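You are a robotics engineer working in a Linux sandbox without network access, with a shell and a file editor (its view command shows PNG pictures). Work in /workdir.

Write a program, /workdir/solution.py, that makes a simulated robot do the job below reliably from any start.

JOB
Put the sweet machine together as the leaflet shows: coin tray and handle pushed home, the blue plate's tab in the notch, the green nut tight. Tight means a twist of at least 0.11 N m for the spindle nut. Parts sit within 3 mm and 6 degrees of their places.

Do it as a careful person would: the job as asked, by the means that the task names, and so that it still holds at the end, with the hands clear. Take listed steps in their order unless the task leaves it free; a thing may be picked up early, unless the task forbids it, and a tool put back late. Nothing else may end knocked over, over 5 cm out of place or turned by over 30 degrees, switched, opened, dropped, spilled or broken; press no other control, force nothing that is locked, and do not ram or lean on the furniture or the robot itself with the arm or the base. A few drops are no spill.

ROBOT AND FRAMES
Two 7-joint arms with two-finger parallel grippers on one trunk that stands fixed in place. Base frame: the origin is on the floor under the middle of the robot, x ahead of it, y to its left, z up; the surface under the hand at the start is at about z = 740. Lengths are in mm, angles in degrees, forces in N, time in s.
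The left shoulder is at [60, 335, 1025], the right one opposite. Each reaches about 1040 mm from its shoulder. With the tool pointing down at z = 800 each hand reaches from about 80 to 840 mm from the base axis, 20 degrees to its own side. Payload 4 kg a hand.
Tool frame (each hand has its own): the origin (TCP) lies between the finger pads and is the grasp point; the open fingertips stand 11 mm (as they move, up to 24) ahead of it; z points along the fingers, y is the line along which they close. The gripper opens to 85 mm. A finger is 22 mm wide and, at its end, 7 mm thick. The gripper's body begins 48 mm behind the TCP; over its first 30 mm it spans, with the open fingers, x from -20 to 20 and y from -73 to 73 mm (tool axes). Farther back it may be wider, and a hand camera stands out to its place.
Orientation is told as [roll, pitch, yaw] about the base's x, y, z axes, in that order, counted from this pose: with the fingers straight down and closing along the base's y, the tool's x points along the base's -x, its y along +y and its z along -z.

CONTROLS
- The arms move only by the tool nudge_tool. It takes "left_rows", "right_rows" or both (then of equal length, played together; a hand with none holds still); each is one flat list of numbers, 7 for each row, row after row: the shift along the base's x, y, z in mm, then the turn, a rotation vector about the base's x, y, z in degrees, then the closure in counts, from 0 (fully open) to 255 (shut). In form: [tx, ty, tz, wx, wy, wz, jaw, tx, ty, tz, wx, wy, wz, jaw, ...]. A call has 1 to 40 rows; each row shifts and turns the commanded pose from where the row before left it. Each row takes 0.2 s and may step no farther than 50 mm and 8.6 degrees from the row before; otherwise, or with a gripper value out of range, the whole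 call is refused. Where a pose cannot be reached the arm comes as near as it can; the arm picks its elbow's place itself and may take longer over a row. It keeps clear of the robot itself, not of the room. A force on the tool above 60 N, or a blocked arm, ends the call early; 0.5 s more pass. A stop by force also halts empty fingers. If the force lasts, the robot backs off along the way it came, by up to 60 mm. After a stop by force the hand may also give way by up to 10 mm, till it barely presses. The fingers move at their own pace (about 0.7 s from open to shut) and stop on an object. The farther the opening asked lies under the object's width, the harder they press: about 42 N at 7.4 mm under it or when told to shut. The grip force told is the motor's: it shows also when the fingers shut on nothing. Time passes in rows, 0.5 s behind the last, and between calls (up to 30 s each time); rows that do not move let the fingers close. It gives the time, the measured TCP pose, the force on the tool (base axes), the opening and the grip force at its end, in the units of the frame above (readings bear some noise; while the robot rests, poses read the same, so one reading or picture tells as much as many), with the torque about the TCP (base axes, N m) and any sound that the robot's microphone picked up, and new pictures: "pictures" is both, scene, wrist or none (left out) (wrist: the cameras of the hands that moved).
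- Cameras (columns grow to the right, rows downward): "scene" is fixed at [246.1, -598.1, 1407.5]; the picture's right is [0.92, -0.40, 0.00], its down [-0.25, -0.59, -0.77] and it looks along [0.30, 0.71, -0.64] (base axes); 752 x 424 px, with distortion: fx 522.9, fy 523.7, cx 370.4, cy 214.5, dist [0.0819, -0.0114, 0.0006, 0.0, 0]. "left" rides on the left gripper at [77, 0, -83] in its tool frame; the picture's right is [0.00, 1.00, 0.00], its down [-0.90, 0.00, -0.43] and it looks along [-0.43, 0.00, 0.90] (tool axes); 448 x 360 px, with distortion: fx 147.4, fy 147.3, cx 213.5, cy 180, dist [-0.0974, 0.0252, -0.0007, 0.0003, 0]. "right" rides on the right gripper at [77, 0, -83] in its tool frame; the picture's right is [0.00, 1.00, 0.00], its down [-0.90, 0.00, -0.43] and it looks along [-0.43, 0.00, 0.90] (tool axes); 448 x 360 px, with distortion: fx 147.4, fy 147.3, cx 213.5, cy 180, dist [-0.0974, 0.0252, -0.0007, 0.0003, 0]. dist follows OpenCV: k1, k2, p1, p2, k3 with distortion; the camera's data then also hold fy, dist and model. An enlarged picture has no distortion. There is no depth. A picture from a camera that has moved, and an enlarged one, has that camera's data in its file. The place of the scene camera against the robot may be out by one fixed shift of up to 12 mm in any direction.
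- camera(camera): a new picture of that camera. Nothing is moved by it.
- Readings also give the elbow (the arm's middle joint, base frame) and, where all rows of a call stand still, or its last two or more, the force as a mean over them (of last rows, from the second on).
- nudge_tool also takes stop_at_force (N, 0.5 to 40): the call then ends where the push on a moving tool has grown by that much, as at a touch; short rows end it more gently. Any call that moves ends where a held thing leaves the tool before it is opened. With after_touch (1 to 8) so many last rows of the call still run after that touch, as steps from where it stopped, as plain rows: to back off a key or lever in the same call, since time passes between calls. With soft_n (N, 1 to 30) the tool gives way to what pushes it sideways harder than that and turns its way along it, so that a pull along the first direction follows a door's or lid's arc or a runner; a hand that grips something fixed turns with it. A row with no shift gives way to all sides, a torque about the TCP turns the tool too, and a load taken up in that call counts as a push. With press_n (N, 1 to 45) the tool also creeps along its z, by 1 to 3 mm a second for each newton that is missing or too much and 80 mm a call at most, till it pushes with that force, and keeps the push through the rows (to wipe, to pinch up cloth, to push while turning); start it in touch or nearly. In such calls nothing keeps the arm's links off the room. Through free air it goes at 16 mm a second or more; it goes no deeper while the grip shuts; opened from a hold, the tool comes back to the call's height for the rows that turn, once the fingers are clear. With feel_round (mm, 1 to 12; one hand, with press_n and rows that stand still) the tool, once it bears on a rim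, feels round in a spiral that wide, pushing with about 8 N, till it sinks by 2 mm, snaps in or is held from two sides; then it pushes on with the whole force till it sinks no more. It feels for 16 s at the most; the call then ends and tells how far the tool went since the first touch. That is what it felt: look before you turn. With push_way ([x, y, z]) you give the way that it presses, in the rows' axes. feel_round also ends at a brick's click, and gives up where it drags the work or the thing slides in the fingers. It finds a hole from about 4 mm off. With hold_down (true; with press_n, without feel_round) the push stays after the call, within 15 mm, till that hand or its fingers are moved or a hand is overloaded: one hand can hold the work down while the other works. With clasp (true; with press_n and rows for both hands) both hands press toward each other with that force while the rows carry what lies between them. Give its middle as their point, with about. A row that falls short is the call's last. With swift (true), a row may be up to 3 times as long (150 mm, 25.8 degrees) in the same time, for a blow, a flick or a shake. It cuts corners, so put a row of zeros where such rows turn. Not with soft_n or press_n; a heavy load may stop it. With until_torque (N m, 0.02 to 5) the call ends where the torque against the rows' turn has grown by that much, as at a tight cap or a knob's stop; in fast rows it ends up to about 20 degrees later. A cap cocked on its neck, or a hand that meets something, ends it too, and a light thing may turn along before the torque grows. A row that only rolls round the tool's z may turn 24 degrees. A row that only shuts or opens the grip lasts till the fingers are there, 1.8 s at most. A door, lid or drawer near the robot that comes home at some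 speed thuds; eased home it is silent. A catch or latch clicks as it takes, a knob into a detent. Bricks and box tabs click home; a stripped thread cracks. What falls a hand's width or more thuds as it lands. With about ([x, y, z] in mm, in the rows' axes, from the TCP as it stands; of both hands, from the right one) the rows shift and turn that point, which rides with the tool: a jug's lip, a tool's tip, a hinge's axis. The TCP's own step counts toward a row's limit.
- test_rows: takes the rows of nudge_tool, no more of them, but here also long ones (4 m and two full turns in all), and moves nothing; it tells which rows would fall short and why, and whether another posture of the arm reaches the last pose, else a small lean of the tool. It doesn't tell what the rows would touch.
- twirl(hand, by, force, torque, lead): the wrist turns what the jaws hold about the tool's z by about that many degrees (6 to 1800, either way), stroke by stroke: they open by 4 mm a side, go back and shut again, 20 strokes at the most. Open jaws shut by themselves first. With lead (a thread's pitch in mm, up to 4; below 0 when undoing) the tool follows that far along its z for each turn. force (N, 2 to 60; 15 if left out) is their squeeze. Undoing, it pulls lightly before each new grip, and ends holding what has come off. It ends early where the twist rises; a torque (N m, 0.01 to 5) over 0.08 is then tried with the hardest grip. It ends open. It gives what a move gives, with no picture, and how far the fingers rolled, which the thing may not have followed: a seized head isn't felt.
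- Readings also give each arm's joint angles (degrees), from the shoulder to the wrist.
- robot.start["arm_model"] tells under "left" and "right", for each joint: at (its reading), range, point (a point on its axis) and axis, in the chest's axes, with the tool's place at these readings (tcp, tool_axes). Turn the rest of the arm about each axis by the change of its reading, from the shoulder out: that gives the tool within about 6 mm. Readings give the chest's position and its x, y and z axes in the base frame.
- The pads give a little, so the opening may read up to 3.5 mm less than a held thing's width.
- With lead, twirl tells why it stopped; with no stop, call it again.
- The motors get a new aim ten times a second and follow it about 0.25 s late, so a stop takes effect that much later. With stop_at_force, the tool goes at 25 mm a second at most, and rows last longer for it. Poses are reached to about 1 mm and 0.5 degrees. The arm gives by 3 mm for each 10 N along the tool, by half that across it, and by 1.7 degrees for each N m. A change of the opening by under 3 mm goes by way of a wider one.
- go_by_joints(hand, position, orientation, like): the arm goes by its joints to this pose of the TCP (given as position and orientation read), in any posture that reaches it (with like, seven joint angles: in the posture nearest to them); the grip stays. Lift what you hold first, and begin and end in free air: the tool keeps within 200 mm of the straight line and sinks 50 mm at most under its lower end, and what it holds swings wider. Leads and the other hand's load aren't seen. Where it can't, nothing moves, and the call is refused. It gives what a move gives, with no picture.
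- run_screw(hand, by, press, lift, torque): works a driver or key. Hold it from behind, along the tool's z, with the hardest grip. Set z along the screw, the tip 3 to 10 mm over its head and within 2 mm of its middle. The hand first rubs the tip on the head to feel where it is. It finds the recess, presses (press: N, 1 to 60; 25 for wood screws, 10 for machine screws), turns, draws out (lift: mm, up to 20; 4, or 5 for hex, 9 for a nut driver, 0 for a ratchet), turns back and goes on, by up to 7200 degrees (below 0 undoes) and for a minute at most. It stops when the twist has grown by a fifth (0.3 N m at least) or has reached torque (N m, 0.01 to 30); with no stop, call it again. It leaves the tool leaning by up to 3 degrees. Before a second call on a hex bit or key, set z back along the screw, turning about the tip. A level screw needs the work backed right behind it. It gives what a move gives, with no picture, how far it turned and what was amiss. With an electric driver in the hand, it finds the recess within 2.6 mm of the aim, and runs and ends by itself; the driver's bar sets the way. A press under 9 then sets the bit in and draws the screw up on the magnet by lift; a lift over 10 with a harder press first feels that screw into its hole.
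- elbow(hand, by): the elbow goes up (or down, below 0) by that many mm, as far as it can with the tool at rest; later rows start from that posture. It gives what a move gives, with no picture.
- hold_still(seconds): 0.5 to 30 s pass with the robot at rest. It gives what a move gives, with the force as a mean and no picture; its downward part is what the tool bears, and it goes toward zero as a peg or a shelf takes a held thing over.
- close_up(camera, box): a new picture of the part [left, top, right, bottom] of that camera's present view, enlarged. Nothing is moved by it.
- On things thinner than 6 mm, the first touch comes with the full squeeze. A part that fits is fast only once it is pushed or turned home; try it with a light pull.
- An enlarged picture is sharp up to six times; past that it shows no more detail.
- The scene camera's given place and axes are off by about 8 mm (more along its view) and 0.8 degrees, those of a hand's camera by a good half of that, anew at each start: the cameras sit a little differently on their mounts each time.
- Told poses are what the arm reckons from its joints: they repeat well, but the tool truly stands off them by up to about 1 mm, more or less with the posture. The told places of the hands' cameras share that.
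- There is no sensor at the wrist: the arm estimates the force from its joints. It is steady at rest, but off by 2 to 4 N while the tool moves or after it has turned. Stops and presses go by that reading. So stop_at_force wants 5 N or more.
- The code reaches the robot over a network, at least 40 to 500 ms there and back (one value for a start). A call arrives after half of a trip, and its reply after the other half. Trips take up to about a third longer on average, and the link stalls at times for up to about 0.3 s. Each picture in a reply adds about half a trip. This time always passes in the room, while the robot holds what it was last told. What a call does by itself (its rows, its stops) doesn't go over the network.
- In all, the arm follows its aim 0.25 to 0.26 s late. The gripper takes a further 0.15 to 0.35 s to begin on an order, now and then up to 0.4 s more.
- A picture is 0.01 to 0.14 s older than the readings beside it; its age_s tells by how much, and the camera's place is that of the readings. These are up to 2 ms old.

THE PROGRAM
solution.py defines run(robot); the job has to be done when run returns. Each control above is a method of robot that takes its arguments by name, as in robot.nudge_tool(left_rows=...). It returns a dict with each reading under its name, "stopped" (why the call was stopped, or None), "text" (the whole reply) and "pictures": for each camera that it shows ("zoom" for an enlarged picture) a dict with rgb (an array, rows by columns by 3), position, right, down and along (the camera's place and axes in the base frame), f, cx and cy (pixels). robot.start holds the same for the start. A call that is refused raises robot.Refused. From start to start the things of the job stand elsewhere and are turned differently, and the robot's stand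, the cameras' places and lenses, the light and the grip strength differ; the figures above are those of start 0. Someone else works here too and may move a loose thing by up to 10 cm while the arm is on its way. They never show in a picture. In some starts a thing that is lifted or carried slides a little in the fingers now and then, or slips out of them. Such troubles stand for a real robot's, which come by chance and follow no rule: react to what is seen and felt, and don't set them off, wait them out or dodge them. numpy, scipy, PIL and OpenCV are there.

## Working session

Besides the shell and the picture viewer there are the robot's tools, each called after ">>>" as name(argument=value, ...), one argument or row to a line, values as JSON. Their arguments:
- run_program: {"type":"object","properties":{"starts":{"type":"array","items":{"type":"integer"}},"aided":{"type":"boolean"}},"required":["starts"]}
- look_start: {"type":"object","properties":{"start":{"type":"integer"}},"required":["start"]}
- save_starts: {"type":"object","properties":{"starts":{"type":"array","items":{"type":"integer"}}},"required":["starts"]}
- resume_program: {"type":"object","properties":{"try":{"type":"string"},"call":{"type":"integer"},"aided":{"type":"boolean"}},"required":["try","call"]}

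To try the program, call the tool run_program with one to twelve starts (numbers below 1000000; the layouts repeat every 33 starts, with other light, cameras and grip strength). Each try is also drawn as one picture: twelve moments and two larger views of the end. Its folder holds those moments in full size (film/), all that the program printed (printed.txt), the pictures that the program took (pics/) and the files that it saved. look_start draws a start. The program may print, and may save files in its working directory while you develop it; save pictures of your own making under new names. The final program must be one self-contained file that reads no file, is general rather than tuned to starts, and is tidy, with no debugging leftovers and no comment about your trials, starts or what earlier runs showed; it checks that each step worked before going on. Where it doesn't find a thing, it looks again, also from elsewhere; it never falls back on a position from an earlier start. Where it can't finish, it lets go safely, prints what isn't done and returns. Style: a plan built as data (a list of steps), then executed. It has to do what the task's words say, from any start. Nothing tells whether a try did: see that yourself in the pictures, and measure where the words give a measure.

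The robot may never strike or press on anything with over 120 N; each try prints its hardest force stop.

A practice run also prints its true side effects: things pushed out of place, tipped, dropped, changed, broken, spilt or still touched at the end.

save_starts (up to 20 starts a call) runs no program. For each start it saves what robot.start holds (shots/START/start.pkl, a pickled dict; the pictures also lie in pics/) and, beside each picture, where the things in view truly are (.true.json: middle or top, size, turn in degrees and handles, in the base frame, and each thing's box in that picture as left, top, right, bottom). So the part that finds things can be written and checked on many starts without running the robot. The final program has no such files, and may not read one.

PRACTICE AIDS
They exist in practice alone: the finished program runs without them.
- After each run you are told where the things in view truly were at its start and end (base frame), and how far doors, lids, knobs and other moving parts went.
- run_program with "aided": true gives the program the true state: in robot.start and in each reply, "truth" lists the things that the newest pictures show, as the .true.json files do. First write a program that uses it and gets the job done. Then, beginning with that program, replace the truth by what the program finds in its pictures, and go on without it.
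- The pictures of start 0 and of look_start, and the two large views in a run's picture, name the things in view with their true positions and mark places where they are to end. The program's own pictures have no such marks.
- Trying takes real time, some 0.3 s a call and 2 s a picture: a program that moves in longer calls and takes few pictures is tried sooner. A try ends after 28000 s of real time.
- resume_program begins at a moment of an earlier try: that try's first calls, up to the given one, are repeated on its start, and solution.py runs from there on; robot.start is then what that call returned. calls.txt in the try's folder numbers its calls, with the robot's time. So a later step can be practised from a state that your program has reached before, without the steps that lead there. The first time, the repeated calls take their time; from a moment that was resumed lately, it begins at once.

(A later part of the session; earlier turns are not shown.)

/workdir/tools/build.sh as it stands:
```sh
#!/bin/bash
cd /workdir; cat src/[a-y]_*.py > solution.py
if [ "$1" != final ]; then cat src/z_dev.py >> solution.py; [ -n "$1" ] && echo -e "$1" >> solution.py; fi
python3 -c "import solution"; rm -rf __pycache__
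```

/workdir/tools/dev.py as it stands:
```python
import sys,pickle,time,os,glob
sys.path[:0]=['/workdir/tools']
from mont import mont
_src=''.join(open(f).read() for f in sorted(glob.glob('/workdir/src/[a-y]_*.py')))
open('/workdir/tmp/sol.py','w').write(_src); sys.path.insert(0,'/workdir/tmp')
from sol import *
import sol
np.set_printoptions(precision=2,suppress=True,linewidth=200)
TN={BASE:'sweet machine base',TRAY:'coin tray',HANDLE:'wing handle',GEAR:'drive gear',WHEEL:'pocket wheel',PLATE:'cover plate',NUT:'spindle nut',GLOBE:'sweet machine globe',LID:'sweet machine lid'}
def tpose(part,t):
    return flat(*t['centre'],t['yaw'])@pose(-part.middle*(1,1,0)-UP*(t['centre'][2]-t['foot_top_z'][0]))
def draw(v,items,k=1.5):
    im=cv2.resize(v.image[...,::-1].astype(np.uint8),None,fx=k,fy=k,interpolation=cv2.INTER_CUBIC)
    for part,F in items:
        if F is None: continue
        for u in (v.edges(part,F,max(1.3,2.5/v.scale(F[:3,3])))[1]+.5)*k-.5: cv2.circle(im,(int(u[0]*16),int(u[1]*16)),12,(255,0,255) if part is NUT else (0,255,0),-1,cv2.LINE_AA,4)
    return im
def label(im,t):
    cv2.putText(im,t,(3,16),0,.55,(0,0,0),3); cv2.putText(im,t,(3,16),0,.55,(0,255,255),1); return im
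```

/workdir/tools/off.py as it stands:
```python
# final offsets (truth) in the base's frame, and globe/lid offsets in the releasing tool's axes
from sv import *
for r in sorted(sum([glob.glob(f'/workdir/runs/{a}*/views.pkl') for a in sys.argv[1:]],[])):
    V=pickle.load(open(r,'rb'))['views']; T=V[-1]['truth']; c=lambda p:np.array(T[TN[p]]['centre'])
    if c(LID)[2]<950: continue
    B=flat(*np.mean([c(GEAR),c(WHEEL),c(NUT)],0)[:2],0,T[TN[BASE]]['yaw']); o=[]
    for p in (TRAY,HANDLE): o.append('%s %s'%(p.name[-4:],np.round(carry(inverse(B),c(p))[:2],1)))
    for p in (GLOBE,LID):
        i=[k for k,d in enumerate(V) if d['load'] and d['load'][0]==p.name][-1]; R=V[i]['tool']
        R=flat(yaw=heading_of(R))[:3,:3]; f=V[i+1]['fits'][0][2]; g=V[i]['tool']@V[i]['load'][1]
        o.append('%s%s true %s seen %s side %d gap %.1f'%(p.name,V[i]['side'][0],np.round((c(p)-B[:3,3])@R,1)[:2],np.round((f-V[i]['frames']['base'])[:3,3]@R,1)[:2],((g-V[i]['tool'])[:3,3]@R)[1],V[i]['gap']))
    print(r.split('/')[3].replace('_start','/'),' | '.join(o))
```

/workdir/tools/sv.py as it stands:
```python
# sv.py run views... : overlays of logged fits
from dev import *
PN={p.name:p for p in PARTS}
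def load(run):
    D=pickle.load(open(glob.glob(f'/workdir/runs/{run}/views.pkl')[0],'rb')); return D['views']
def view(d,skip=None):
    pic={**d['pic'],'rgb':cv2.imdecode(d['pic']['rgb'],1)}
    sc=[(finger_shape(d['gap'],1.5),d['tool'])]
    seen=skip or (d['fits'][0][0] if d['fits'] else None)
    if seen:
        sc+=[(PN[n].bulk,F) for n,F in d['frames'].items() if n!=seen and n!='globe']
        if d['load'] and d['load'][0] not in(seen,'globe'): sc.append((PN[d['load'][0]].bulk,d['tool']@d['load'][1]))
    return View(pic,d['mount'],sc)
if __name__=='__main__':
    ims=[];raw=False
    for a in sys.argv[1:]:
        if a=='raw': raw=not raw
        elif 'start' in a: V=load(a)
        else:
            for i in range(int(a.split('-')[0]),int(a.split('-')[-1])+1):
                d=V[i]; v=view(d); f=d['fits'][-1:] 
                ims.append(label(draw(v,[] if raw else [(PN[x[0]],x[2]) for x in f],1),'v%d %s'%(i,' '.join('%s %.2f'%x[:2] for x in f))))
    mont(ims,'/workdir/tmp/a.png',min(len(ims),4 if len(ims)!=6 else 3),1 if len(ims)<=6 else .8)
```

```bash
cd /workdir && cat src/e_plan.py src/z_dev.py; cat tmp/res.py; cat tools/sum.sh; cat tools/tr.sh; cat tools/ed.py
```

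```text
# ---------------------------------------------------------------- choosing grasps and places

Grasp = namedtuple("Grasp", "cost arm grip spin")
Stand = namedtuple("Stand", "cost frame room blockers")

HOVER = 55.0
TALLEST_STRANGER = TABLE + 215
RUNS = {TRAY: 108.0, HANDLE: 22.0}
BASE_OUTLINE = [(-68, -68, 0), (-25, -94, 0), (25, -94, 0), (68, -68, 0), (68, 68, 0), (-68, 68, 0)]


def cells_of(points):
    return np.clip(np.round((points - GRID[0, 0])[..., :2] / CELL), 0, np.array(GRID.shape[:2]) - 1).astype(np.int32)


def cover(points):
    """The table's cells within the outline of these points."""
    return cv2.fillConvexPoly(np.zeros(GRID.shape[:2], np.uint8), cv2.convexHull(cells_of(points)[:, ::-1].copy()), 1) > 0


def depth_in(cells):
    return CELL * np.minimum(cv2.distanceTransform(cells.astype(np.uint8), cv2.DIST_L2, 5), 250)


def lookup(cells, points):
    return cells[tuple(np.moveaxis(cells_of(points), -1, 0))]


def glide(start, goal, number):
    """Level poses from one to another."""
    shift, turn = goal[:3, 3] - start[:3, 3], wrap(yaw_of(goal) - yaw_of(start))
    return [flat(*(start[:3, 3] + share * shift), yaw_of(start) + share * turn) for share in np.linspace(0, 1, number)]


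class Layout:
    """Where the parts are, where the table is bare, and where things of no concern to the job may stand."""

    def __init__(self, arms):
        self.arms, self.frames = arms, {}
        self.bare_depth, self.strange_depth = np.zeros(GRID.shape[:2]), np.full(GRID.shape[:2], 99.0)
        self.strange, self.work_area = self.strange_depth > 0, None

    def map_table(self, views):
        skins = [carry(frame, part.skin) for part, frame in self.frames.items()]
        under = np.any([cover(points) for points in skins], 0)
        hidden = np.any([cover(view.on_level(view.pixels(points), TABLE)) for view in views for points in skins], 0)
        bare = depth_in(~under) < 10
        for view in views:
            shade = np.log(sample(view.image, view.pixels(GRID)) + 8)
            even = cv2.morphologyEx(shade, cv2.MORPH_GRADIENT, np.ones((3, 3))).max(-1) < 0.22
            bare |= even & (colour_map(view, BARE) > 0.5)
        free = cv2.medianBlur((bare | (depth_in(~hidden) < 14)).astype(np.uint8), 5) > 0
        regions = cv2.connectedComponents((depth_in(free) > 12).astype(np.uint8))[1]
        free = depth_in(~np.isin(regions, regions[under & (regions > 0)])) < 14
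        if self.work_area is None:
            self.work_area = cover(np.vstack(skins + [arm.shoulder for arm in self.arms]))
        outside = depth_in(~self.work_area)
        self.strange = depth_in(~free) > CELL
        self.bare_depth = depth_in(free & (depth_in(~bare) < 10) & (outside < 45))
        self.strange_depth = depth_in(~(self.work_area | (free & bare))) + 0.3 * outside

    def screens(self, seen):
        return [(part.bulk, frame) for part, frame in self.frames.items() if part is not seen and part.opaque]

    def clearance(self, points, ignored=None):
        """How near points come to the parts, up to 40."""
        least = 40.0
        for part, frame in self.frames.items():
            near = points[length(points - carry(frame, part.middle)) < part.size + least]
            if part is not ignored and len(near):
                least = min(least, distance_to(part.bulk, carry(inverse(frame), near)).min())
        return least

    def straying(self, points):
        """How far low points reach in among things that are not the job's."""
        return lookup(self.strange_depth, points[points[:, 2] < TALLEST_STRANGER]).max(initial=0)

    def crowding(self, tool, opening, ignored=None):
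        """How cramped the hand is in a pose; infinite where it would touch."""
        points = carry(tool, hand_skin(opening))
        room = self.clearance(points, ignored)
        if room < 1.5 or points[:, 2].min() < TABLE - 1:
            return np.inf
        return 3 * ramp(room, 15, 0) ** 2 + self.straying(points) / 20

    def lifted_clear(self, path, body, low):
        """A path of the tool, raised so that the body it carries clears everything; if low, no sooner than need be."""
        allowed = max(self.straying(carry(end, body)) for end in (path[0], path[-1])) + 10
        ends, heights = (path[0][2, 3], path[-1][2, 3]), []
        for tool in path:
            for height in count(min(ends), 10):
                points = carry(at_height(tool, height), body)
                if points[:, 2].min() > TABLE + 20 and self.straying(points) <= allowed and self.clearance(points) > 18:
                    heights.append(height)
                    break
        if not low:
            return [at_height(tool, max(tool[2, 3], *heights)) for tool in path]
        heights = np.max([[ends[0]] + heights[:-1], heights, heights[1:] + [ends[1]]], 0)
        heights = np.minimum(np.maximum.accumulate(heights), np.maximum.accumulate(heights[::-1])[::-1])
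        return [at_height(tool, height) for tool, height in zip(path, heights)]

    def best_grasp(self, part, frame, route, favourite):
        """The easiest way to take a part from a pose along a route of poses, spun as its symmetry allows."""
        known, spins = {}, range(0, 360, max(part.period, 30))

        def cost(arm, tool, opening):
            key = arm.side, (np.round(tool, 2) + 0.0).tobytes()
            if key not in known:
                strain = max(arm.strain(tool), arm.strain(raised(tool, 25)))
                known[key] = strain if np.isinf(strain) else strain + self.crowding(tool, opening, part)
            return known[key]

        best = Grasp(np.inf, None, None, None)
        for arm, grip in product(self.arms, part.grips):
            taking = grip.cost + cost(arm, frame @ grip.tool, grip.opening) + 0.3 * (arm is not favourite)
            for spin in spins if taking < best.cost else ():
                tools = [goal @ flat(yaw=spin) @ grip.tool for goal in route]
                total = (taking + max(cost(arm, tool, grip.opening) for tool in tools)
                         + abs(wrap(heading_of(tools[0]) - heading_of(frame @ grip.tool))) / 360)
                if total < best.cost:
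                    best = Grasp(total, arm, grip, flat(yaw=spin))
        return best

    def free_spots(self, part, frame, kept_free):
        """Poses for a part on bare table, clear of the others and of the cells kept free; the handiest first."""
        taken = np.any([cover(carry(place, other.skin)) for other, place in self.frames.items() if other is not part], 0)
        room = np.minimum(np.minimum(depth_in(~taken), self.bare_depth), depth_in(~kept_free) + 9)
        middles, found = GRID[::3, ::3][room[::3, ::3] > 20], []
        for turn in (0, 30, -30, 60, -60, 90, -90) if part.period == 360 else (0,):
            upright = flat(yaw=turn + (-90 if part in (TRAY, HANDLE) else yaw_of(frame))) @ pose(-part.middle * (1, 1, 0))
            least = lookup(room, middles + carry(upright, part.skin)[:, None]).min(0, initial=99)
            costs = length((middles - frame[:3, 3])[:, :2]) / 150 + 3 * ramp(least, 35, 10) + abs(turn) / 90
            found += [(cost, middle, upright) for cost, middle in zip(costs[least > 10], middles[least > 10])]
        return [pose(middle) @ upright for _, middle, upright in sorted(found, key=lambda option: option[0])[:300]]

    def stand_strain(self, stand, part):
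        """How awkward a part is to put on, in its first grip, with the base standing so."""
        frame = pose(stand[:3, 3] + 25 * UP) if part is NUT else stand
        tools = [frame @ flat(y=-run) @ part.seat @ part.grips[0].tool for run in (RUNS.get(part, 0), 0)]
        return (min(max(arm.strain(tool) for tool in tools) for arm in self.arms) / 2
                + self.straying(carry(tools[0], hand_skin(32))) / 30)

    def best_stand(self, loose):
        """Where the base should stand for the next steps, the cells which that needs, and the parts in the way.

        While the tray is loose the front has to be free; after that the nut has to be in reach from straight above.
        """
        base = self.frames[BASE]
        options = [(0.0, base)] + [
            (1.5 + np.hypot(x, y) / 80 + abs(wrap(yaw - yaw_of(base))) / 120, flat(*(base[:3, 3] + (x, y, 0)), yaw))
            for x, y, yaw in product(range(-160, 61, 20), range(-120, 121, 20), (yaw_of(base), *range(-150, -29, 15)))]
        cells = {part: cover(carry(self.frames[part], part.skin)) for part in loose}
        best = Stand(np.inf, None, None, None)
        for cost, stand in sorted(options, key=lambda option: option[0]):
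            if cost >= best.cost:
                break
            slack = 0 if stand is base else 8
            nut_cost = self.stand_strain(pose((slack, 0, 0)) @ stand, NUT)
            if TRAY in loose:
                cost += min(nut_cost, 2.5) + self.stand_strain(stand, TRAY) + self.stand_strain(stand, HANDLE)
            else:
                cost += nut_cost + self.stand_strain(stand, HANDLE)
            if cost >= best.cost:
                continue
            lane, elbow_room = (cover(carry(stand, bar(half + slack, -run - slack, -60, 0, 1).corners)) & (TRAY in loose)
                                for half, run in ((41, 200), (75, 300)))
            poses = [base] + glide(flat(*stand[:3, 3], yaw_of(base)), stand, 9)
            swept = cover(np.vstack([carry(frame, BASE_OUTLINE) for frame in poses])) & (stand is not base)
            blockers = [part for part in loose if np.any(
                cells[part] & (swept if part is TRAY else swept | elbow_room if part in (GLOBE, LID) else swept | lane))]
            cost += sum(0.6 + (part.size / 55) ** 3 for part in blockers) + np.sum(self.strange & (swept | lane)) / 3
            if cost < best.cost and all(self.free_spots(part, self.frames[part], swept | lane) for part in blockers):
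                best = Stand(cost, stand, swept | lane, sorted(blockers, key=lambda part: -part.size))
        return best




# ---- development logging (not part of the final program)
import pickle as _pk, time as _tm, traceback as _tb
_S = dict(t=0, calls=0, depth=0, views=[], t0=_tm.time(), truth={}, job=None, troubles=0)
_TN = {BASE:'sweet machine base',TRAY:'coin tray',HANDLE:'wing handle',GEAR:'drive gear',WHEEL:'pocket wheel',PLATE:'cover plate',NUT:'spindle nut',GLOBE:'sweet machine globe',LID:'sweet machine lid'}
def _f(a, n=1): return '[' + ' '.join('%.*f' % (n, x) for x in np.ravel(a)) + ']'
def _P(F):
    if F is None: return 'None'
    return _f(F[:3,3]) + (' h%.1f t%.1f' % (heading_of(F), 180-lean_of(F)) if F[2,2] < 0 else ' y%.1f l%.1f' % (yaw_of(F), lean_of(F)))
def _s(a):
    if isinstance(a, Part): return a.name
    if isinstance(a, Arm): return a.side
    if isinstance(a, np.ndarray): return _P(a) if a.shape == (4,4) else _f(a) if a.size < 13 else 'arr'
    if isinstance(a, float): return '%.2f' % a
    if isinstance(a, Stand): return 'Stand(%.1f %s %s)' % (a.cost, _P(a.frame), _s(a.blockers))
    if isinstance(a, (list, tuple)): return '(' + ','.join(map(_s, a)) + ')' if len(a) < 8 else 'list%d' % len(a)
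    return str(a)[:90] if isinstance(a, (str, int, type(None), np.bool_)) else '.'
def _log(*a):
    with open('trace.txt', 'a') as f: print('%6.1f %4d %4d %s' % (_S['t'], _tm.time()-_S['t0'], _S['calls'], ' '*_S['depth']) + ' '.join(map(str, a)), file=f)
def _wrap(cls, name):
    fn = getattr(cls, name)
    def w(self, *a, **k):
        _log('>', name, *map(_s, a)); _S['depth'] += 1
        try: r = fn(self, *a, **k)
        except Trouble as e:
            if not hasattr(e, 'seen'): e.seen = 1; _log('TROUBLE', e); _S['troubles'] += 1
            raise
        finally: _S['depth'] -= 1
        if r is not None: _log('<', name, _s(r))
        if name == 'measure_load':
            d = self.load.held @ self.load.grasp.grip.tool; _log('  HELD', self.load.part.name, _f(self.load.held[:3,3]-inverse(self.load.grasp.grip.tool)[:3,3], 2), _f(turn_of(d)))
        return r
    setattr(cls, name, w)
for _n in [n for n in vars(Assembly) if not n.startswith('_') and n not in ('use','checked','view_of','place','route','fitting_grasp','search','tool_at','seat','way_to','over_nut','sunk','loose')]: _wrap(Assembly, _n)
_wrap(Layout, 'best_stand'); _wrap(Arm, 'unwind')
PLAN = [st._replace(action=getattr(Assembly, st.action.__name__)) for st in PLAN]
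_vi = View.__init__
def _vinit(self, picture, mount, screens=()):
    _vi(self, picture, mount, screens); self.n = len(_S['views']); j = _S['job']
    _S['views'].append(dict(pic={**picture, 'rgb': cv2.imencode('.png', picture['rgb'])[1]}, mount=mount, tool=j.arm.tool, gap=j.arm.gap, side=j.arm.side, fits=[], t=_S['t'],
        frames={p.name: F.copy() for p, F in j.frames.items()}, load=j.load and (j.load.part.name, j.load.held, j.load.grasp.grip.tool), truth=dict(_S['truth'])))
View.__init__ = _vinit
_bf = best_fit
def best_fit(view, part, guesses, spread, pivot=None):
    r = _bf(view, part, guesses, spread, pivot)
    _S['views'][view.n]['fits'].append((part.name, r.score, r.frame, guesses[0] if len(guesses) else None, spread))
    t = _S['truth'].get(_TN[part]); e = ''
    if t and r.frame is not None: e = 'TRUE d%s y%.0f l%.0f' % (_f(carry(r.frame, part.middle*(1,1,0))[:2]-t['centre'][:2]), t['yaw'], t['tilt']) + ' z%.0f' % t['foot_top_z'][0]
    _log('  FIT v%d' % view.n, part.name, '%.2f' % r.score, _P(r.frame), 'n%d' % len(guesses), e)
    return r
_ft = fit
def fit(views, part, guess, spread, reaches, pivot=None):
    r = _ft(views, part, guess, spread, reaches, pivot)
    if len(spread) > 6: _log('  MOUNT', _f(r[1], 2))
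    return r
class _Robot:
    def __init__(self, r): self.r = r; self.start = r.start; self.Refused = r.Refused
    def __getattr__(self, name):
        def call(**k):
            try: r = getattr(self.r, name)(**k)
            except self.r.Refused as e: _log('REFUSED', name, e); raise
            _S['calls'] += 1; _S['t'] = r.get('t', _S['t'])
            if r.get('truth'): _S['truth'].update({t['name']: t for t in r['truth']})
            if name == 'test_rows' and 'every row is in reach' not in r: _log('  TEST', r['text'][:260].replace('\n', ' '))
            if name in ('nudge_tool', 'go_by_joints', 'hold_still'):
                h = k.get('hand') or ('left' if 'left_rows' in k else 'right' if 'right_rows' in k else _S['job'].arm.side); rows = np.reshape(k.get(h+'_rows', []), (-1, 7))
                x = [(q, r[q]) for q in r if not q.startswith(('stopped','left_','right_','chest','right joints','left joints')) and q not in ('text','pictures','truth','t')]
                _log('  .', name[0], h[0], len(rows), _f(rows[:, :3].sum(0)), {q: v for q, v in k.items() if 'rows' not in q and np.size(v) == 1} or '', '->', _f(r[h+'_position']), _f(r[h+'_orientation']), 'e', _f(np.array(r[h+'_position'])-_S['job'].arms[h].aim[:3,3]-rows[:, :3].sum(0)), 'F', _f(r[h+'_ft_force'], 0), 'Tz', r[h+'_ft_torque'][2], 'g', r[h+'_finger_gap'], '%.0f' % r[h+'_gripper_force'], 'q', _f(r[h+'_joint angles'], 0), (r['stopped'] or '')[11:100], x or '')
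            return r
        return call
_ai = Assembly.__init__
def _ainit(self, robot): _S['job'] = self; _ai(self, robot)
Assembly.__init__ = _ainit
_run = run
def run(robot):
    try: _run(_Robot(robot))
    except Exception: _log(_tb.format_exc()); print(_tb.format_exc()[-700:])
    finally:
        L = _S['job'].layout
        _pk.dump(dict(views=_S['views'], maps=(L.bare_depth, L.strange_depth, L.strange)), open('views.pkl', 'wb')); print('t', _S['t'], 'real', round(_tm.time()-_S['t0']), 'views', len(_S['views']))

_run0 = run
def run(robot):
    class R:
        Refused=robot.Refused
        start={**robot.start,'pictures':{**robot.camera(camera='left')['pictures'],**robot.camera(camera='right')['pictures']}}
        def __getattr__(s,n): return getattr(robot,n)
    _run0(R())
#!/bin/bash
# sum.sh RUNNO [pattern]: key lines of all traces of a run
for r in /workdir/runs/$1*; do echo "== $(basename $r)"; grep -E "${2:-TROUBLE|TEST|sound|REFUSED|Error|> drag|> shift_aside}" $r/trace.txt | cut -c1-7,13- | sed -E 's/ +/ /g; s/ q \[[^]]*\]//; s/\.0([] ])/\1/g' | cut -c1-${3:-200}; done
#!/bin/bash
# tr.sh run t0 t1 [q]: part of a trace
awk -v a=$2 -v b=$3 '$1>=a && $1<=b' /workdir/runs/$1/trace.txt | grep -v "> measure\|< measure\|> travel\|> offset" | cut -c1-7,13- | sed -E "s/ +/ /g; s/the commanded pose.*//; s/the force on the tool changed by.*/FORCE/; s/'stop_at_force': /saf/; s/\.0([] ])/\1/g" | if [ -z "$4" ]; then sed -E 's/ q \[[^]]*\]//'; else cat; fi | cut -c1-210
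class F:
    def __init__(s,n): import glob; s.p=glob.glob(f'/workdir/src/{n}_*.py')[0]; s.s=open(s.p).read()
    def r(s,a,b):
        assert s.s.count(a)>=1,('missing',a); s.s=s.s.replace(a,b); s.w(); return s
    def cut(s,a,b,new):
        i=s.s.index(a); j=s.s.index(b,i+1) if b else len(s.s); s.s=s.s[:i]+new+s.s[j:]; s.w(); return s
    def w(s): open(s.p,'w').write(s.s)
```

```bash
cd /workdir && cp -r src tmp/src_035 && tools/build.sh && wc -l solution.py
```

```text
1589 solution.py
```

>>> run_program(
  starts=[33,34,38,39,40,41],
  aided=true,
)

```text
start 33: the program ran to its end; ended at 775 s after 454 calls; force stops 0; side effects: none; picture: runs/035_start33/film.png
truly, at the start (base frame, mm): sweet machine base middle [608.0, -18.0, 813.0], turned -98.0 degrees; coin tray middle [410.0, -74.0, 753.0], turned -112.0 degrees; wing handle middle [452.0, 34.0, 748.0], turned -26.0 degrees; drive gear middle [385.0, 124.0, 749.0], turned -126.0 degrees; pocket wheel middle [512.0, 133.0, 751.0], turned -75.0 degrees; cover plate middle [510.0, -204.0, 747.0], turned -109.0 degrees; sweet machine globe middle [656.0, 162.0, 790.0], turned -91.0 degrees; sweet machine lid middle [636.0, -172.0, 761.0], turned -178.0 degrees; spindle nut middle [427.0, -208.0, 748.0], turned -76.0 degrees; square post middle [540.0, 280.0, 841.0], turned -90.0 degrees; square post middle [620.0, 280.0, 841.0], turned -90.0 degrees; brass thumb nut middle [435.0, 250.0, 748.0], turned 90.0 degrees; post block middle [580.0, 280.0, 754.0], turned -90.0 degrees; brass thumb nut middle [400.0, 310.0, 748.0], turned 90.0 degrees; peg hook middle [467.0, 451.0, 769.0], turned -90.0 degrees; small soy sauce bottle middle [585.0, -360.0, 801.0], turned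 3.0 degrees
truly, at the end (base frame, mm): sweet machine base middle [608.0, -18.0, 813.0], turned -98.0 degrees; coin tray middle [585.0, -16.0, 758.0], turned -98.0 degrees; wing handle middle [537.0, -8.0, 792.0], turned -97.0 degrees; drive gear middle [617.0, -19.0, 824.0], turned -118.0 degrees; pocket wheel middle [617.0, -19.0, 844.0], turned -98.0 degrees; cover plate middle [635.0, -20.0, 862.0], turned -97.0 degrees; sweet machine globe middle [617.0, -20.0, 897.0], turned -93.0 degrees; sweet machine lid middle [617.0, -20.0, 960.0], turned 174.0 degrees; spindle nut middle [617.0, -19.0, 878.0], turned -97.0 degrees; peg hook middle [467.0, 517.0, 769.0], turned -90.0 degrees; peg hook middle [467.0, 451.0, 769.0], turned -90.0 degrees; small cooking oil bottle middle [585.0, -435.0, 801.0], turned -16.0 degrees; bottle cap middle [482.0, -500.0, 749.0], turned 90.0 degrees; peg hook middle [467.0, 583.0, 769.0], turned -90.0 degrees; bottle cap middle [494.0, -440.0, 749.0], turned 90.0 degrees; hook rest middle [495.0, 550.0, 754.0], turned -90.0 degrees
put the pocket wheel on the spindle: the pocket wheel is not firm in the fingers
The sweet machine is put together.
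t 774.9 real 704 views 112

start 34: the program ran to its end; ended at 1004 s after 607 calls; force stops 0; side effects: none; picture: runs/035_start34/film.png
truly, at the start (base frame, mm): sweet machine base middle [648.0, -26.0, 813.0], turned 98.0 degrees; coin tray middle [398.0, -127.0, 753.0], turned -93.0 degrees; wing handle middle [368.0, 6.0, 748.0], turned 43.0 degrees; drive gear middle [472.0, -3.0, 749.0], turned -165.0 degrees; pocket wheel middle [472.0, 141.0, 751.0], turned 110.0 degrees; cover plate middle [427.0, -257.0, 747.0], turned -33.0 degrees; sweet machine globe middle [665.0, 152.0, 790.0], turned -94.0 degrees; sweet machine lid middle [641.0, -196.0, 761.0], turned -90.0 degrees; spindle nut middle [501.0, -84.0, 748.0], turned 152.0 degrees; square post middle [540.0, 280.0, 841.0], turned -90.0 degrees; square post middle [620.0, 280.0, 841.0], turned -90.0 degrees; brass thumb nut middle [435.0, 250.0, 748.0], turned 90.0 degrees; brass thumb nut middle [400.0, 310.0, 748.0], turned 90.0 degrees; small soy sauce bottle middle [585.0, -360.0, 801.0], turned 3.0 degrees; post block middle [580.0, 280.0, 754.0], turned -90.0 degrees; bottle cap middle [482.0, -380.0, 749.0], turned 90.0 degrees
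truly, at the end (base frame, mm): sweet machine base middle [635.0, -32.0, 813.0], turned -119.0 degrees; coin tray middle [615.0, -21.0, 758.0], turned -119.0 degrees; wing handle middle [573.0, 2.0, 792.0], turned -119.0 degrees; drive gear middle [642.0, -37.0, 824.0], turned -169.0 degrees; pocket wheel middle [643.0, -37.0, 844.0], turned 151.0 degrees; cover plate middle [659.0, -45.0, 862.0], turned -121.0 degrees; sweet machine globe middle [643.0, -37.0, 897.0], turned -85.0 degrees; sweet machine lid middle [643.0, -36.0, 960.0], turned -90.0 degrees; spindle nut middle [643.0, -36.0, 878.0], turned 151.0 degrees; peg hook middle [467.0, 517.0, 769.0], turned -90.0 degrees; peg hook middle [467.0, 451.0, 769.0], turned -90.0 degrees; small cooking oil bottle middle [585.0, -435.0, 801.0], turned -16.0 degrees; bottle cap middle [482.0, -500.0, 749.0], turned 90.0 degrees; peg hook middle [467.0, 583.0, 769.0], turned -90.0 degrees; bottle cap middle [494.0, -440.0, 749.0], turned 90.0 degrees; hook rest middle [495.0, 550.0, 754.0], turned -90.0 degrees
find the parts: found no globe
push the wing handle home: the wing handle does not go in
The sweet machine is put together.
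t 1004.4 real 877 views 170

start 38: the program ran to its end; ended at 698 s after 392 calls; force stops 0; side effects: none; picture: runs/035_start38/film.png
truly, at the start (base frame, mm): sweet machine base middle [622.0, -80.0, 813.0], turned -176.0 degrees; coin tray middle [474.0, -112.0, 753.0], turned -75.0 degrees; wing handle middle [372.0, -50.0, 748.0], turned 39.0 degrees; drive gear middle [357.0, 134.0, 749.0], turned -136.0 degrees; pocket wheel middle [480.0, 18.0, 751.0], turned -177.0 degrees; cover plate middle [471.0, -223.0, 747.0], turned -95.0 degrees; sweet machine globe middle [653.0, 108.0, 790.0], turned -77.0 degrees; sweet machine lid middle [629.0, -241.0, 761.0], turned -83.0 degrees; spindle nut middle [386.0, -224.0, 748.0], turned 56.0 degrees; square post middle [540.0, 230.0, 841.0], turned -90.0 degrees; small soy sauce bottle middle [585.0, -410.0, 801.0], turned 3.0 degrees; square post middle [620.0, 230.0, 841.0], turned -90.0 degrees; small fish sauce bottle middle [660.0, -410.0, 801.0], turned 10.0 degrees; bottle cap middle [482.0, -430.0, 749.0], turned 90.0 degrees; brass thumb nut middle [435.0, 200.0, 748.0], turned 90.0 degrees; small cooking oil bottle middle [585.0, -485.0, 801.0], turned -16.0 degrees
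truly, at the end (base frame, mm): sweet machine base middle [617.0, -73.0, 813.0], turned -88.0 degrees; coin tray middle [593.0, -74.0, 758.0], turned -88.0 degrees; wing handle middle [546.0, -75.0, 792.0], turned -89.0 degrees; drive gear middle [626.0, -72.0, 824.0], turned -138.0 degrees; pocket wheel middle [626.0, -72.0, 844.0], turned -179.0 degrees; cover plate middle [644.0, -72.0, 862.0], turned -90.0 degrees; sweet machine globe middle [626.0, -73.0, 897.0], turned -64.0 degrees; sweet machine lid middle [626.0, -72.0, 960.0], turned -82.0 degrees; spindle nut middle [626.0, -72.0, 878.0], turned 46.0 degrees; peg hook middle [467.0, 467.0, 769.0], turned -90.0 degrees; peg hook middle [467.0, 533.0, 769.0], turned -90.0 degrees; small cooking oil bottle middle [585.0, -485.0, 801.0], turned -16.0 degrees; peg hook middle [467.0, 401.0, 769.0], turned -90.0 degrees; hook rest middle [495.0, 500.0, 754.0], turned -90.0 degrees; bottle cap middle [494.0, -490.0, 749.0], turned 90.0 degrees; small soy sauce bottle middle [585.0, -410.0, 801.0], turned 3.0 degrees
The sweet machine is put together.
t 698.2 real 684 views 97

start 39: the program ran to its end; ended at 720 s after 403 calls; force stops 0; side effects: none; picture: runs/035_start39/film.png
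truly, at the start (base frame, mm): sweet machine base middle [556.0, -40.0, 813.0], turned 81.0 degrees; coin tray middle [395.0, -100.0, 753.0], turned 145.0 degrees; wing handle middle [435.0, 91.0, 748.0], turned -171.0 degrees; drive gear middle [393.0, 30.0, 749.0], turned -90.0 degrees; pocket wheel middle [454.0, 191.0, 751.0], turned -41.0 degrees; cover plate middle [706.0, 11.0, 747.0], turned -92.0 degrees; sweet machine globe middle [636.0, 158.0, 790.0], turned -61.0 degrees; sweet machine lid middle [640.0, -199.0, 762.0], turned -2.0 degrees; spindle nut middle [331.0, 54.0, 748.0], turned -177.0 degrees; small soy sauce bottle middle [585.0, -310.0, 801.0], turned 3.0 degrees; square post middle [540.0, 330.0, 841.0], turned -90.0 degrees; bottle cap middle [482.0, -330.0, 749.0], turned 90.0 degrees; small fish sauce bottle middle [660.0, -310.0, 801.0], turned 10.0 degrees; small cooking oil bottle middle [585.0, -385.0, 801.0], turned -16.0 degrees; brass thumb nut middle [435.0, 300.0, 748.0], turned 90.0 degrees; square post middle [620.0, 330.0, 841.0], turned -90.0 degrees
truly, at the end (base frame, mm): sweet machine base middle [541.0, -50.0, 813.0], turned -47.0 degrees; coin tray middle [525.0, -67.0, 758.0], turned -47.0 degrees; wing handle middle [489.0, -97.0, 792.0], turned -47.0 degrees; drive gear middle [547.0, -44.0, 824.0], turned -83.0 degrees; pocket wheel middle [548.0, -43.0, 844.0], turned -48.0 degrees; cover plate middle [561.0, -31.0, 862.0], turned -48.0 degrees; sweet machine globe middle [547.0, -44.0, 897.0], turned -76.0 degrees; sweet machine lid middle [547.0, -44.0, 960.0], turned 9.0 degrees; spindle nut middle [548.0, -43.0, 878.0], turned 178.0 degrees; peg hook middle [467.0, 501.0, 769.0], turned -90.0 degrees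; square post middle [540.0, 330.0, 841.0], turned -90.0 degrees; peg hook middle [467.0, 567.0, 769.0], turned -90.0 degrees; bottle cap middle [494.0, -510.0, 749.0], turned 90.0 degrees; bottle cap middle [482.0, -450.0, 749.0], turned 90.0 degrees; small cooking oil bottle middle [585.0, -385.0, 801.0], turned -16.0 degrees; bottle cap middle [494.0, -390.0, 749.0], turned 90.0 degrees
The sweet machine is put together.
t 719.4 real 704 views 99

start 40: the program ran to its end; ended at 618 s after 369 calls; force stops 0; side effects: none; picture: runs/035_start40/film.png
truly, at the start (base frame, mm): sweet machine base middle [675.0, -70.0, 813.0], turned -90.0 degrees; coin tray middle [460.0, -17.0, 753.0], turned -171.0 degrees; wing handle middle [572.0, -177.0, 748.0], turned -87.0 degrees; drive gear middle [407.0, 112.0, 749.0], turned -3.0 degrees; pocket wheel middle [520.0, 108.0, 751.0], turned -95.0 degrees; cover plate middle [554.0, -275.0, 747.0], turned 75.0 degrees; sweet machine globe middle [700.0, 101.0, 790.0], turned 27.0 degrees; sweet machine lid middle [693.0, -248.0, 761.0], turned -92.0 degrees; spindle nut middle [503.0, -143.0, 748.0], turned -74.0 degrees; square post middle [590.0, 230.0, 841.0], turned -90.0 degrees; small soy sauce bottle middle [635.0, -410.0, 801.0], turned 3.0 degrees; brass thumb nut middle [485.0, 200.0, 748.0], turned 90.0 degrees; brass thumb nut middle [450.0, 260.0, 748.0], turned 90.0 degrees; square post middle [670.0, 230.0, 841.0], turned -90.0 degrees; bottle cap middle [532.0, -430.0, 749.0], turned 90.0 degrees; small fish sauce bottle middle [710.0, -410.0, 801.0], turned 10.0 degrees
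truly, at the end (base frame, mm): sweet machine base middle [675.0, -71.0, 813.0], turned -90.0 degrees; coin tray middle [652.0, -72.0, 758.0], turned -90.0 degrees; wing handle middle [605.0, -70.0, 792.0], turned -90.0 degrees; drive gear middle [685.0, -71.0, 824.0], turned 10.0 degrees; pocket wheel middle [685.0, -70.0, 844.0], turned -91.0 degrees; cover plate middle [703.0, -70.0, 862.0], turned -91.0 degrees; sweet machine globe middle [685.0, -70.0, 897.0], turned 14.0 degrees; sweet machine lid middle [685.0, -70.0, 960.0], turned -61.0 degrees; spindle nut middle [684.0, -71.0, 878.0], turned -91.0 degrees; peg hook middle [517.0, 467.0, 769.0], turned -90.0 degrees; peg hook middle [517.0, 533.0, 769.0], turned -90.0 degrees; hook bar middle [422.0, 500.0, 753.0], turned -90.0 degrees; peg hook middle [517.0, 401.0, 769.0], turned -90.0 degrees; bottle cap middle [544.0, -490.0, 749.0], turned 90.0 degrees; hook rest middle [545.0, 500.0, 754.0], turned -90.0 degrees; bottle cap middle [532.0, -550.0, 749.0], turned 90.0 degrees
The sweet machine is put together.
t 618.4 real 641 views 94

start 41: the program ran to its end; ended at 681 s after 406 calls; force stops 0; side effects: none; picture: runs/035_start41/film.png
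truly, at the start (base frame, mm): sweet machine base middle [725.0, -40.0, 813.0], turned -103.0 degrees; coin tray middle [565.0, -43.0, 753.0], turned -85.0 degrees; wing handle middle [535.0, 36.0, 748.0], turned -38.0 degrees; drive gear middle [457.0, 211.0, 749.0], turned -119.0 degrees; pocket wheel middle [566.0, 163.0, 751.0], turned -12.0 degrees; cover plate middle [525.0, -149.0, 747.0], turned -18.0 degrees; sweet machine globe middle [748.0, 148.0, 790.0], turned -22.0 degrees; sweet machine lid middle [722.0, -233.0, 762.0], turned 53.0 degrees; spindle nut middle [449.0, 3.0, 748.0], turned -92.0 degrees; square post middle [640.0, 280.0, 841.0], turned -90.0 degrees; brass thumb nut middle [500.0, 310.0, 748.0], turned 90.0 degrees; brass thumb nut middle [535.0, 250.0, 748.0], turned 90.0 degrees; square post middle [720.0, 280.0, 841.0], turned -90.0 degrees; peg hook middle [567.0, 451.0, 769.0], turned -90.0 degrees; small soy sauce bottle middle [685.0, -360.0, 801.0], turned 3.0 degrees; bottle cap middle [582.0, -380.0, 749.0], turned 90.0 degrees
truly, at the end (base frame, mm): sweet machine base middle [666.0, -62.0, 813.0], turned -102.0 degrees; coin tray middle [644.0, -58.0, 758.0], turned -102.0 degrees; wing handle middle [597.0, -46.0, 792.0], turned -102.0 degrees; drive gear middle [675.0, -63.0, 824.0], turned -107.0 degrees; pocket wheel middle [676.0, -63.0, 844.0], turned -14.0 degrees; cover plate middle [693.0, -68.0, 862.0], turned -104.0 degrees; sweet machine globe middle [675.0, -63.0, 897.0], turned -26.0 degrees; sweet machine lid middle [674.0, -62.0, 960.0], turned 69.0 degrees; spindle nut middle [675.0, -64.0, 878.0], turned -103.0 degrees; hook bar middle [472.0, 550.0, 753.0], turned -90.0 degrees; peg hook middle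 [567.0, 517.0, 769.0], turned -90.0 degrees; peg hook middle [567.0, 451.0, 769.0], turned -90.0 degrees; bottle cap middle [582.0, -500.0, 749.0], turned 90.0 degrees; peg hook middle [567.0, 583.0, 769.0], turned -90.0 degrees; bottle cap middle [594.0, -440.0, 749.0], turned 90.0 degrees; hook rest middle [595.0, 550.0, 754.0], turned -90.0 degrees
The sweet machine is put together.
t 680.8 real 684 views 99
```

```bash
cd /workdir && tools/sum.sh 035 "TROUBLE|REFUSED|Error" | head -30; grep -n "globe" runs/035_start34/trace.txt | grep FIT | cut -c1-170 | head -30; python3 tools/off.py 035 2>&1 | head -30
```

```text
== 035_start33
 333.7 215 TROUBLE the pocket wheel is not firm in the fingers
== 035_start34
 69.5 41 TROUBLE found no globe
 525.4 327 TROUBLE the wing handle does not go in
== 035_start38
== 035_start39
== 035_start40
== 035_start41
17:  29.2   33   18    FIT v9 globe 0.70 [664.6 146.6 735.1] y-0.0 l0.0 n1 TRUE d[-0.4 -5.4] y-94 l0 z740
23:  35.8   46   24    FIT v13 globe 0.70 [665.7 147.4 736.6] y-0.1 l0.0 n1 TRUE d[0.7 -4.6] y-94 l0 z740
26:  45.1   55   28    FIT v15 globe 0.71 [660.3 151.6 736.6] y-0.2 l0.0 n1 TRUE d[-4.7 -0.4] y-94 l0 z740
36:  69.5   91   41    FIT v20 globe 1.20 [664.4 157.0 749.5] y-1.2 l0.0 n1 TRUE d[-0.6 5.0] y-94 l0 z740
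57:  94.7  120   59     FIT v30 globe 0.71 [664.5 146.9 734.8] y0.0 l0.0 n1 TRUE d[-0.5 -5.1] y-94 l0 z740
63: 101.1  132   65     FIT v34 globe 0.69 [665.7 147.2 736.7] y-0.1 l0.0 n1 TRUE d[0.7 -4.8] y-94 l0 z740
66: 110.2  140   69     FIT v36 globe 1.17 [667.4 147.3 726.3] y-1.0 l0.0 n1 TRUE d[2.4 -4.7] y-94 l0 z740
84: 136.1  170   87    FIT v46 globe 0.70 [664.3 147.1 735.1] y0.0 l0.0 n1 TRUE d[-0.7 -4.9] y-94 l0 z740
88: 142.7  182   92    FIT v49 globe 0.68 [665.7 147.4 736.2] y-0.0 l0.0 n1 TRUE d[0.7 -4.6] y-94 l0 z740
91: 150.3  189   96    FIT v51 globe 1.18 [667.4 147.3 726.1] y-0.9 l0.0 n1 TRUE d[2.4 -4.7] y-94 l0 z740
140: 229.5  266  152    FIT v73 globe 1.22 [665.6 152.5 740.0] y-0.1 l0.0 n1 TRUE d[0.6 0.5] y-94 l0 z740
472: 558.6  573  353     FIT v119 globe 1.22 [665.7 152.3 739.8] y0.4 l0.0 n1 TRUE d[0.7 0.3] y-94 l0 z740
855: 920.6  821  553      FIT v158 globe 1.26 [665.8 152.4 740.0] y-4.2 l0.0 n1 TRUE d[0.8 0.4] y-94 l0 z740
870: 934.9  832  562      FIT v160 globe 0.53 [644.3 -38.7 919.2] y0.0 l1.0 n1 TRUE d[0.3 -2.7] y-86 l1 z919
871: 934.9  836  562      FIT v160 globe 0.97 [645.7 -35.7 920.2] y0.6 l1.0 n5 TRUE d[1.7 0.3] y-86 l1 z919
878: 946.1  842  566      FIT v161 globe 0.97 [644.4 -35.4 862.7] y0.9 l0.4 n1 TRUE d[1.4 0.6] y-85 l0 z862
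893: 955.4  848  573       FIT v162 globe 1.16 [643.9 -36.4 846.7] y1.4 l0.3 n1 TRUE d[0.9 0.6] y-85 l0 z847
913: 974.1  858  583      FIT v164 globe 1.07 [644.0 -36.1 847.0] y-0.2 l0.3 n1 TRUE d[1.0 0.9] y-85 l0 z847
035/33 tray [  1.5 -32.1] | ndle [  0.2 -80.8] | globel true [1.  0.1] seen [ 0.6 -0. ] side 56 gap 4.8 | lidr true [ 0.1 -1. ] seen [-1.2 -1.1] side 0 gap 25.6
035/34 tray [ -0.3 -31.8] | ndle [ -0.  -79.7] | globel true [0.5 0.1] seen [ 0.7 -0.2] side 56 gap 4.3 | lidl true [-0.   0.7] seen [ 0.1 -0.2] side 0 gap 25.7
035/38 tray [  0.8 -33. ] | ndle [  0.2 -80.1] | glober true [ 0.5 -0.9] seen [0.7 0.3] side 56 gap 4.9 | lidr true [0. 0.] seen [ 0.3 -0. ] side 0 gap 25.8
035/39 tray [  1.9 -32.7] | ndle [ -0.8 -79.5] | globel true [ 0.5 -0.8] seen [ 0.1 -0.6] side 55 gap 5.2 | lidr true [-0.8  0.4] seen [-1.8  0.8] side 0 gap 25.6
035/40 tray [  1.3 -32.7] | ndle [ -0.7 -79.7] | glober true [-0.1  0.7] seen [0.2 0.4] side 55 gap 4.8 | lidr true [0.3 0.7] seen [-0.3  0.4] side 0 gap 25.5
035/41 tray [  1.3 -31.8] | ndle [ -0.7 -80.2] | globel true [-0.4 -0.2] seen [-0.6 -0.5] side 56 gap 4.8 | lidr true [-1.6  1. ] seen [-2.4  2.4] side 0 gap 23.6
```

```bash
cd /workdir && cat tools/sv.py | head -40; cd tools && python3 sv.py 035_start34 9 13 15 20 36 46 2>&1 | head
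```

```text
# sv.py run views... : overlays of logged fits
from dev import *
PN={p.name:p for p in PARTS}
def load(run):
    D=pickle.load(open(glob.glob(f'/workdir/runs/{run}/views.pkl')[0],'rb')); return D['views']
def view(d,skip=None):
    pic={**d['pic'],'rgb':cv2.imdecode(d['pic']['rgb'],1)}
    sc=[(finger_shape(d['gap'],1.5),d['tool'])]
    seen=skip or (d['fits'][0][0] if d['fits'] else None)
    if seen:
        sc+=[(PN[n].bulk,F) for n,F in d['frames'].items() if n!=seen and n!='globe']
        if d['load'] and d['load'][0] not in(seen,'globe'): sc.append((PN[d['load'][0]].bulk,d['tool']@d['load'][1]))
    return View(pic,d['mount'],sc)
if __name__=='__main__':
    ims=[];raw=False
    for a in sys.argv[1:]:
        if a=='raw': raw=not raw
        elif 'start' in a: V=load(a)
        else:
            for i in range(int(a.split('-')[0]),int(a.split('-')[-1])+1):
                d=V[i]; v=view(d); f=d['fits'][-1:] 
                ims.append(label(draw(v,[] if raw else [(PN[x[0]],x[2]) for x in f],1),'v%d %s'%(i,' '.join('%s %.2f'%x[:2] for x in f))))
    mont(ims,'/workdir/tmp/a.png',min(len(ims),4 if len(ims)!=6 else 3),1 if len(ims)<=6 else .8)
```

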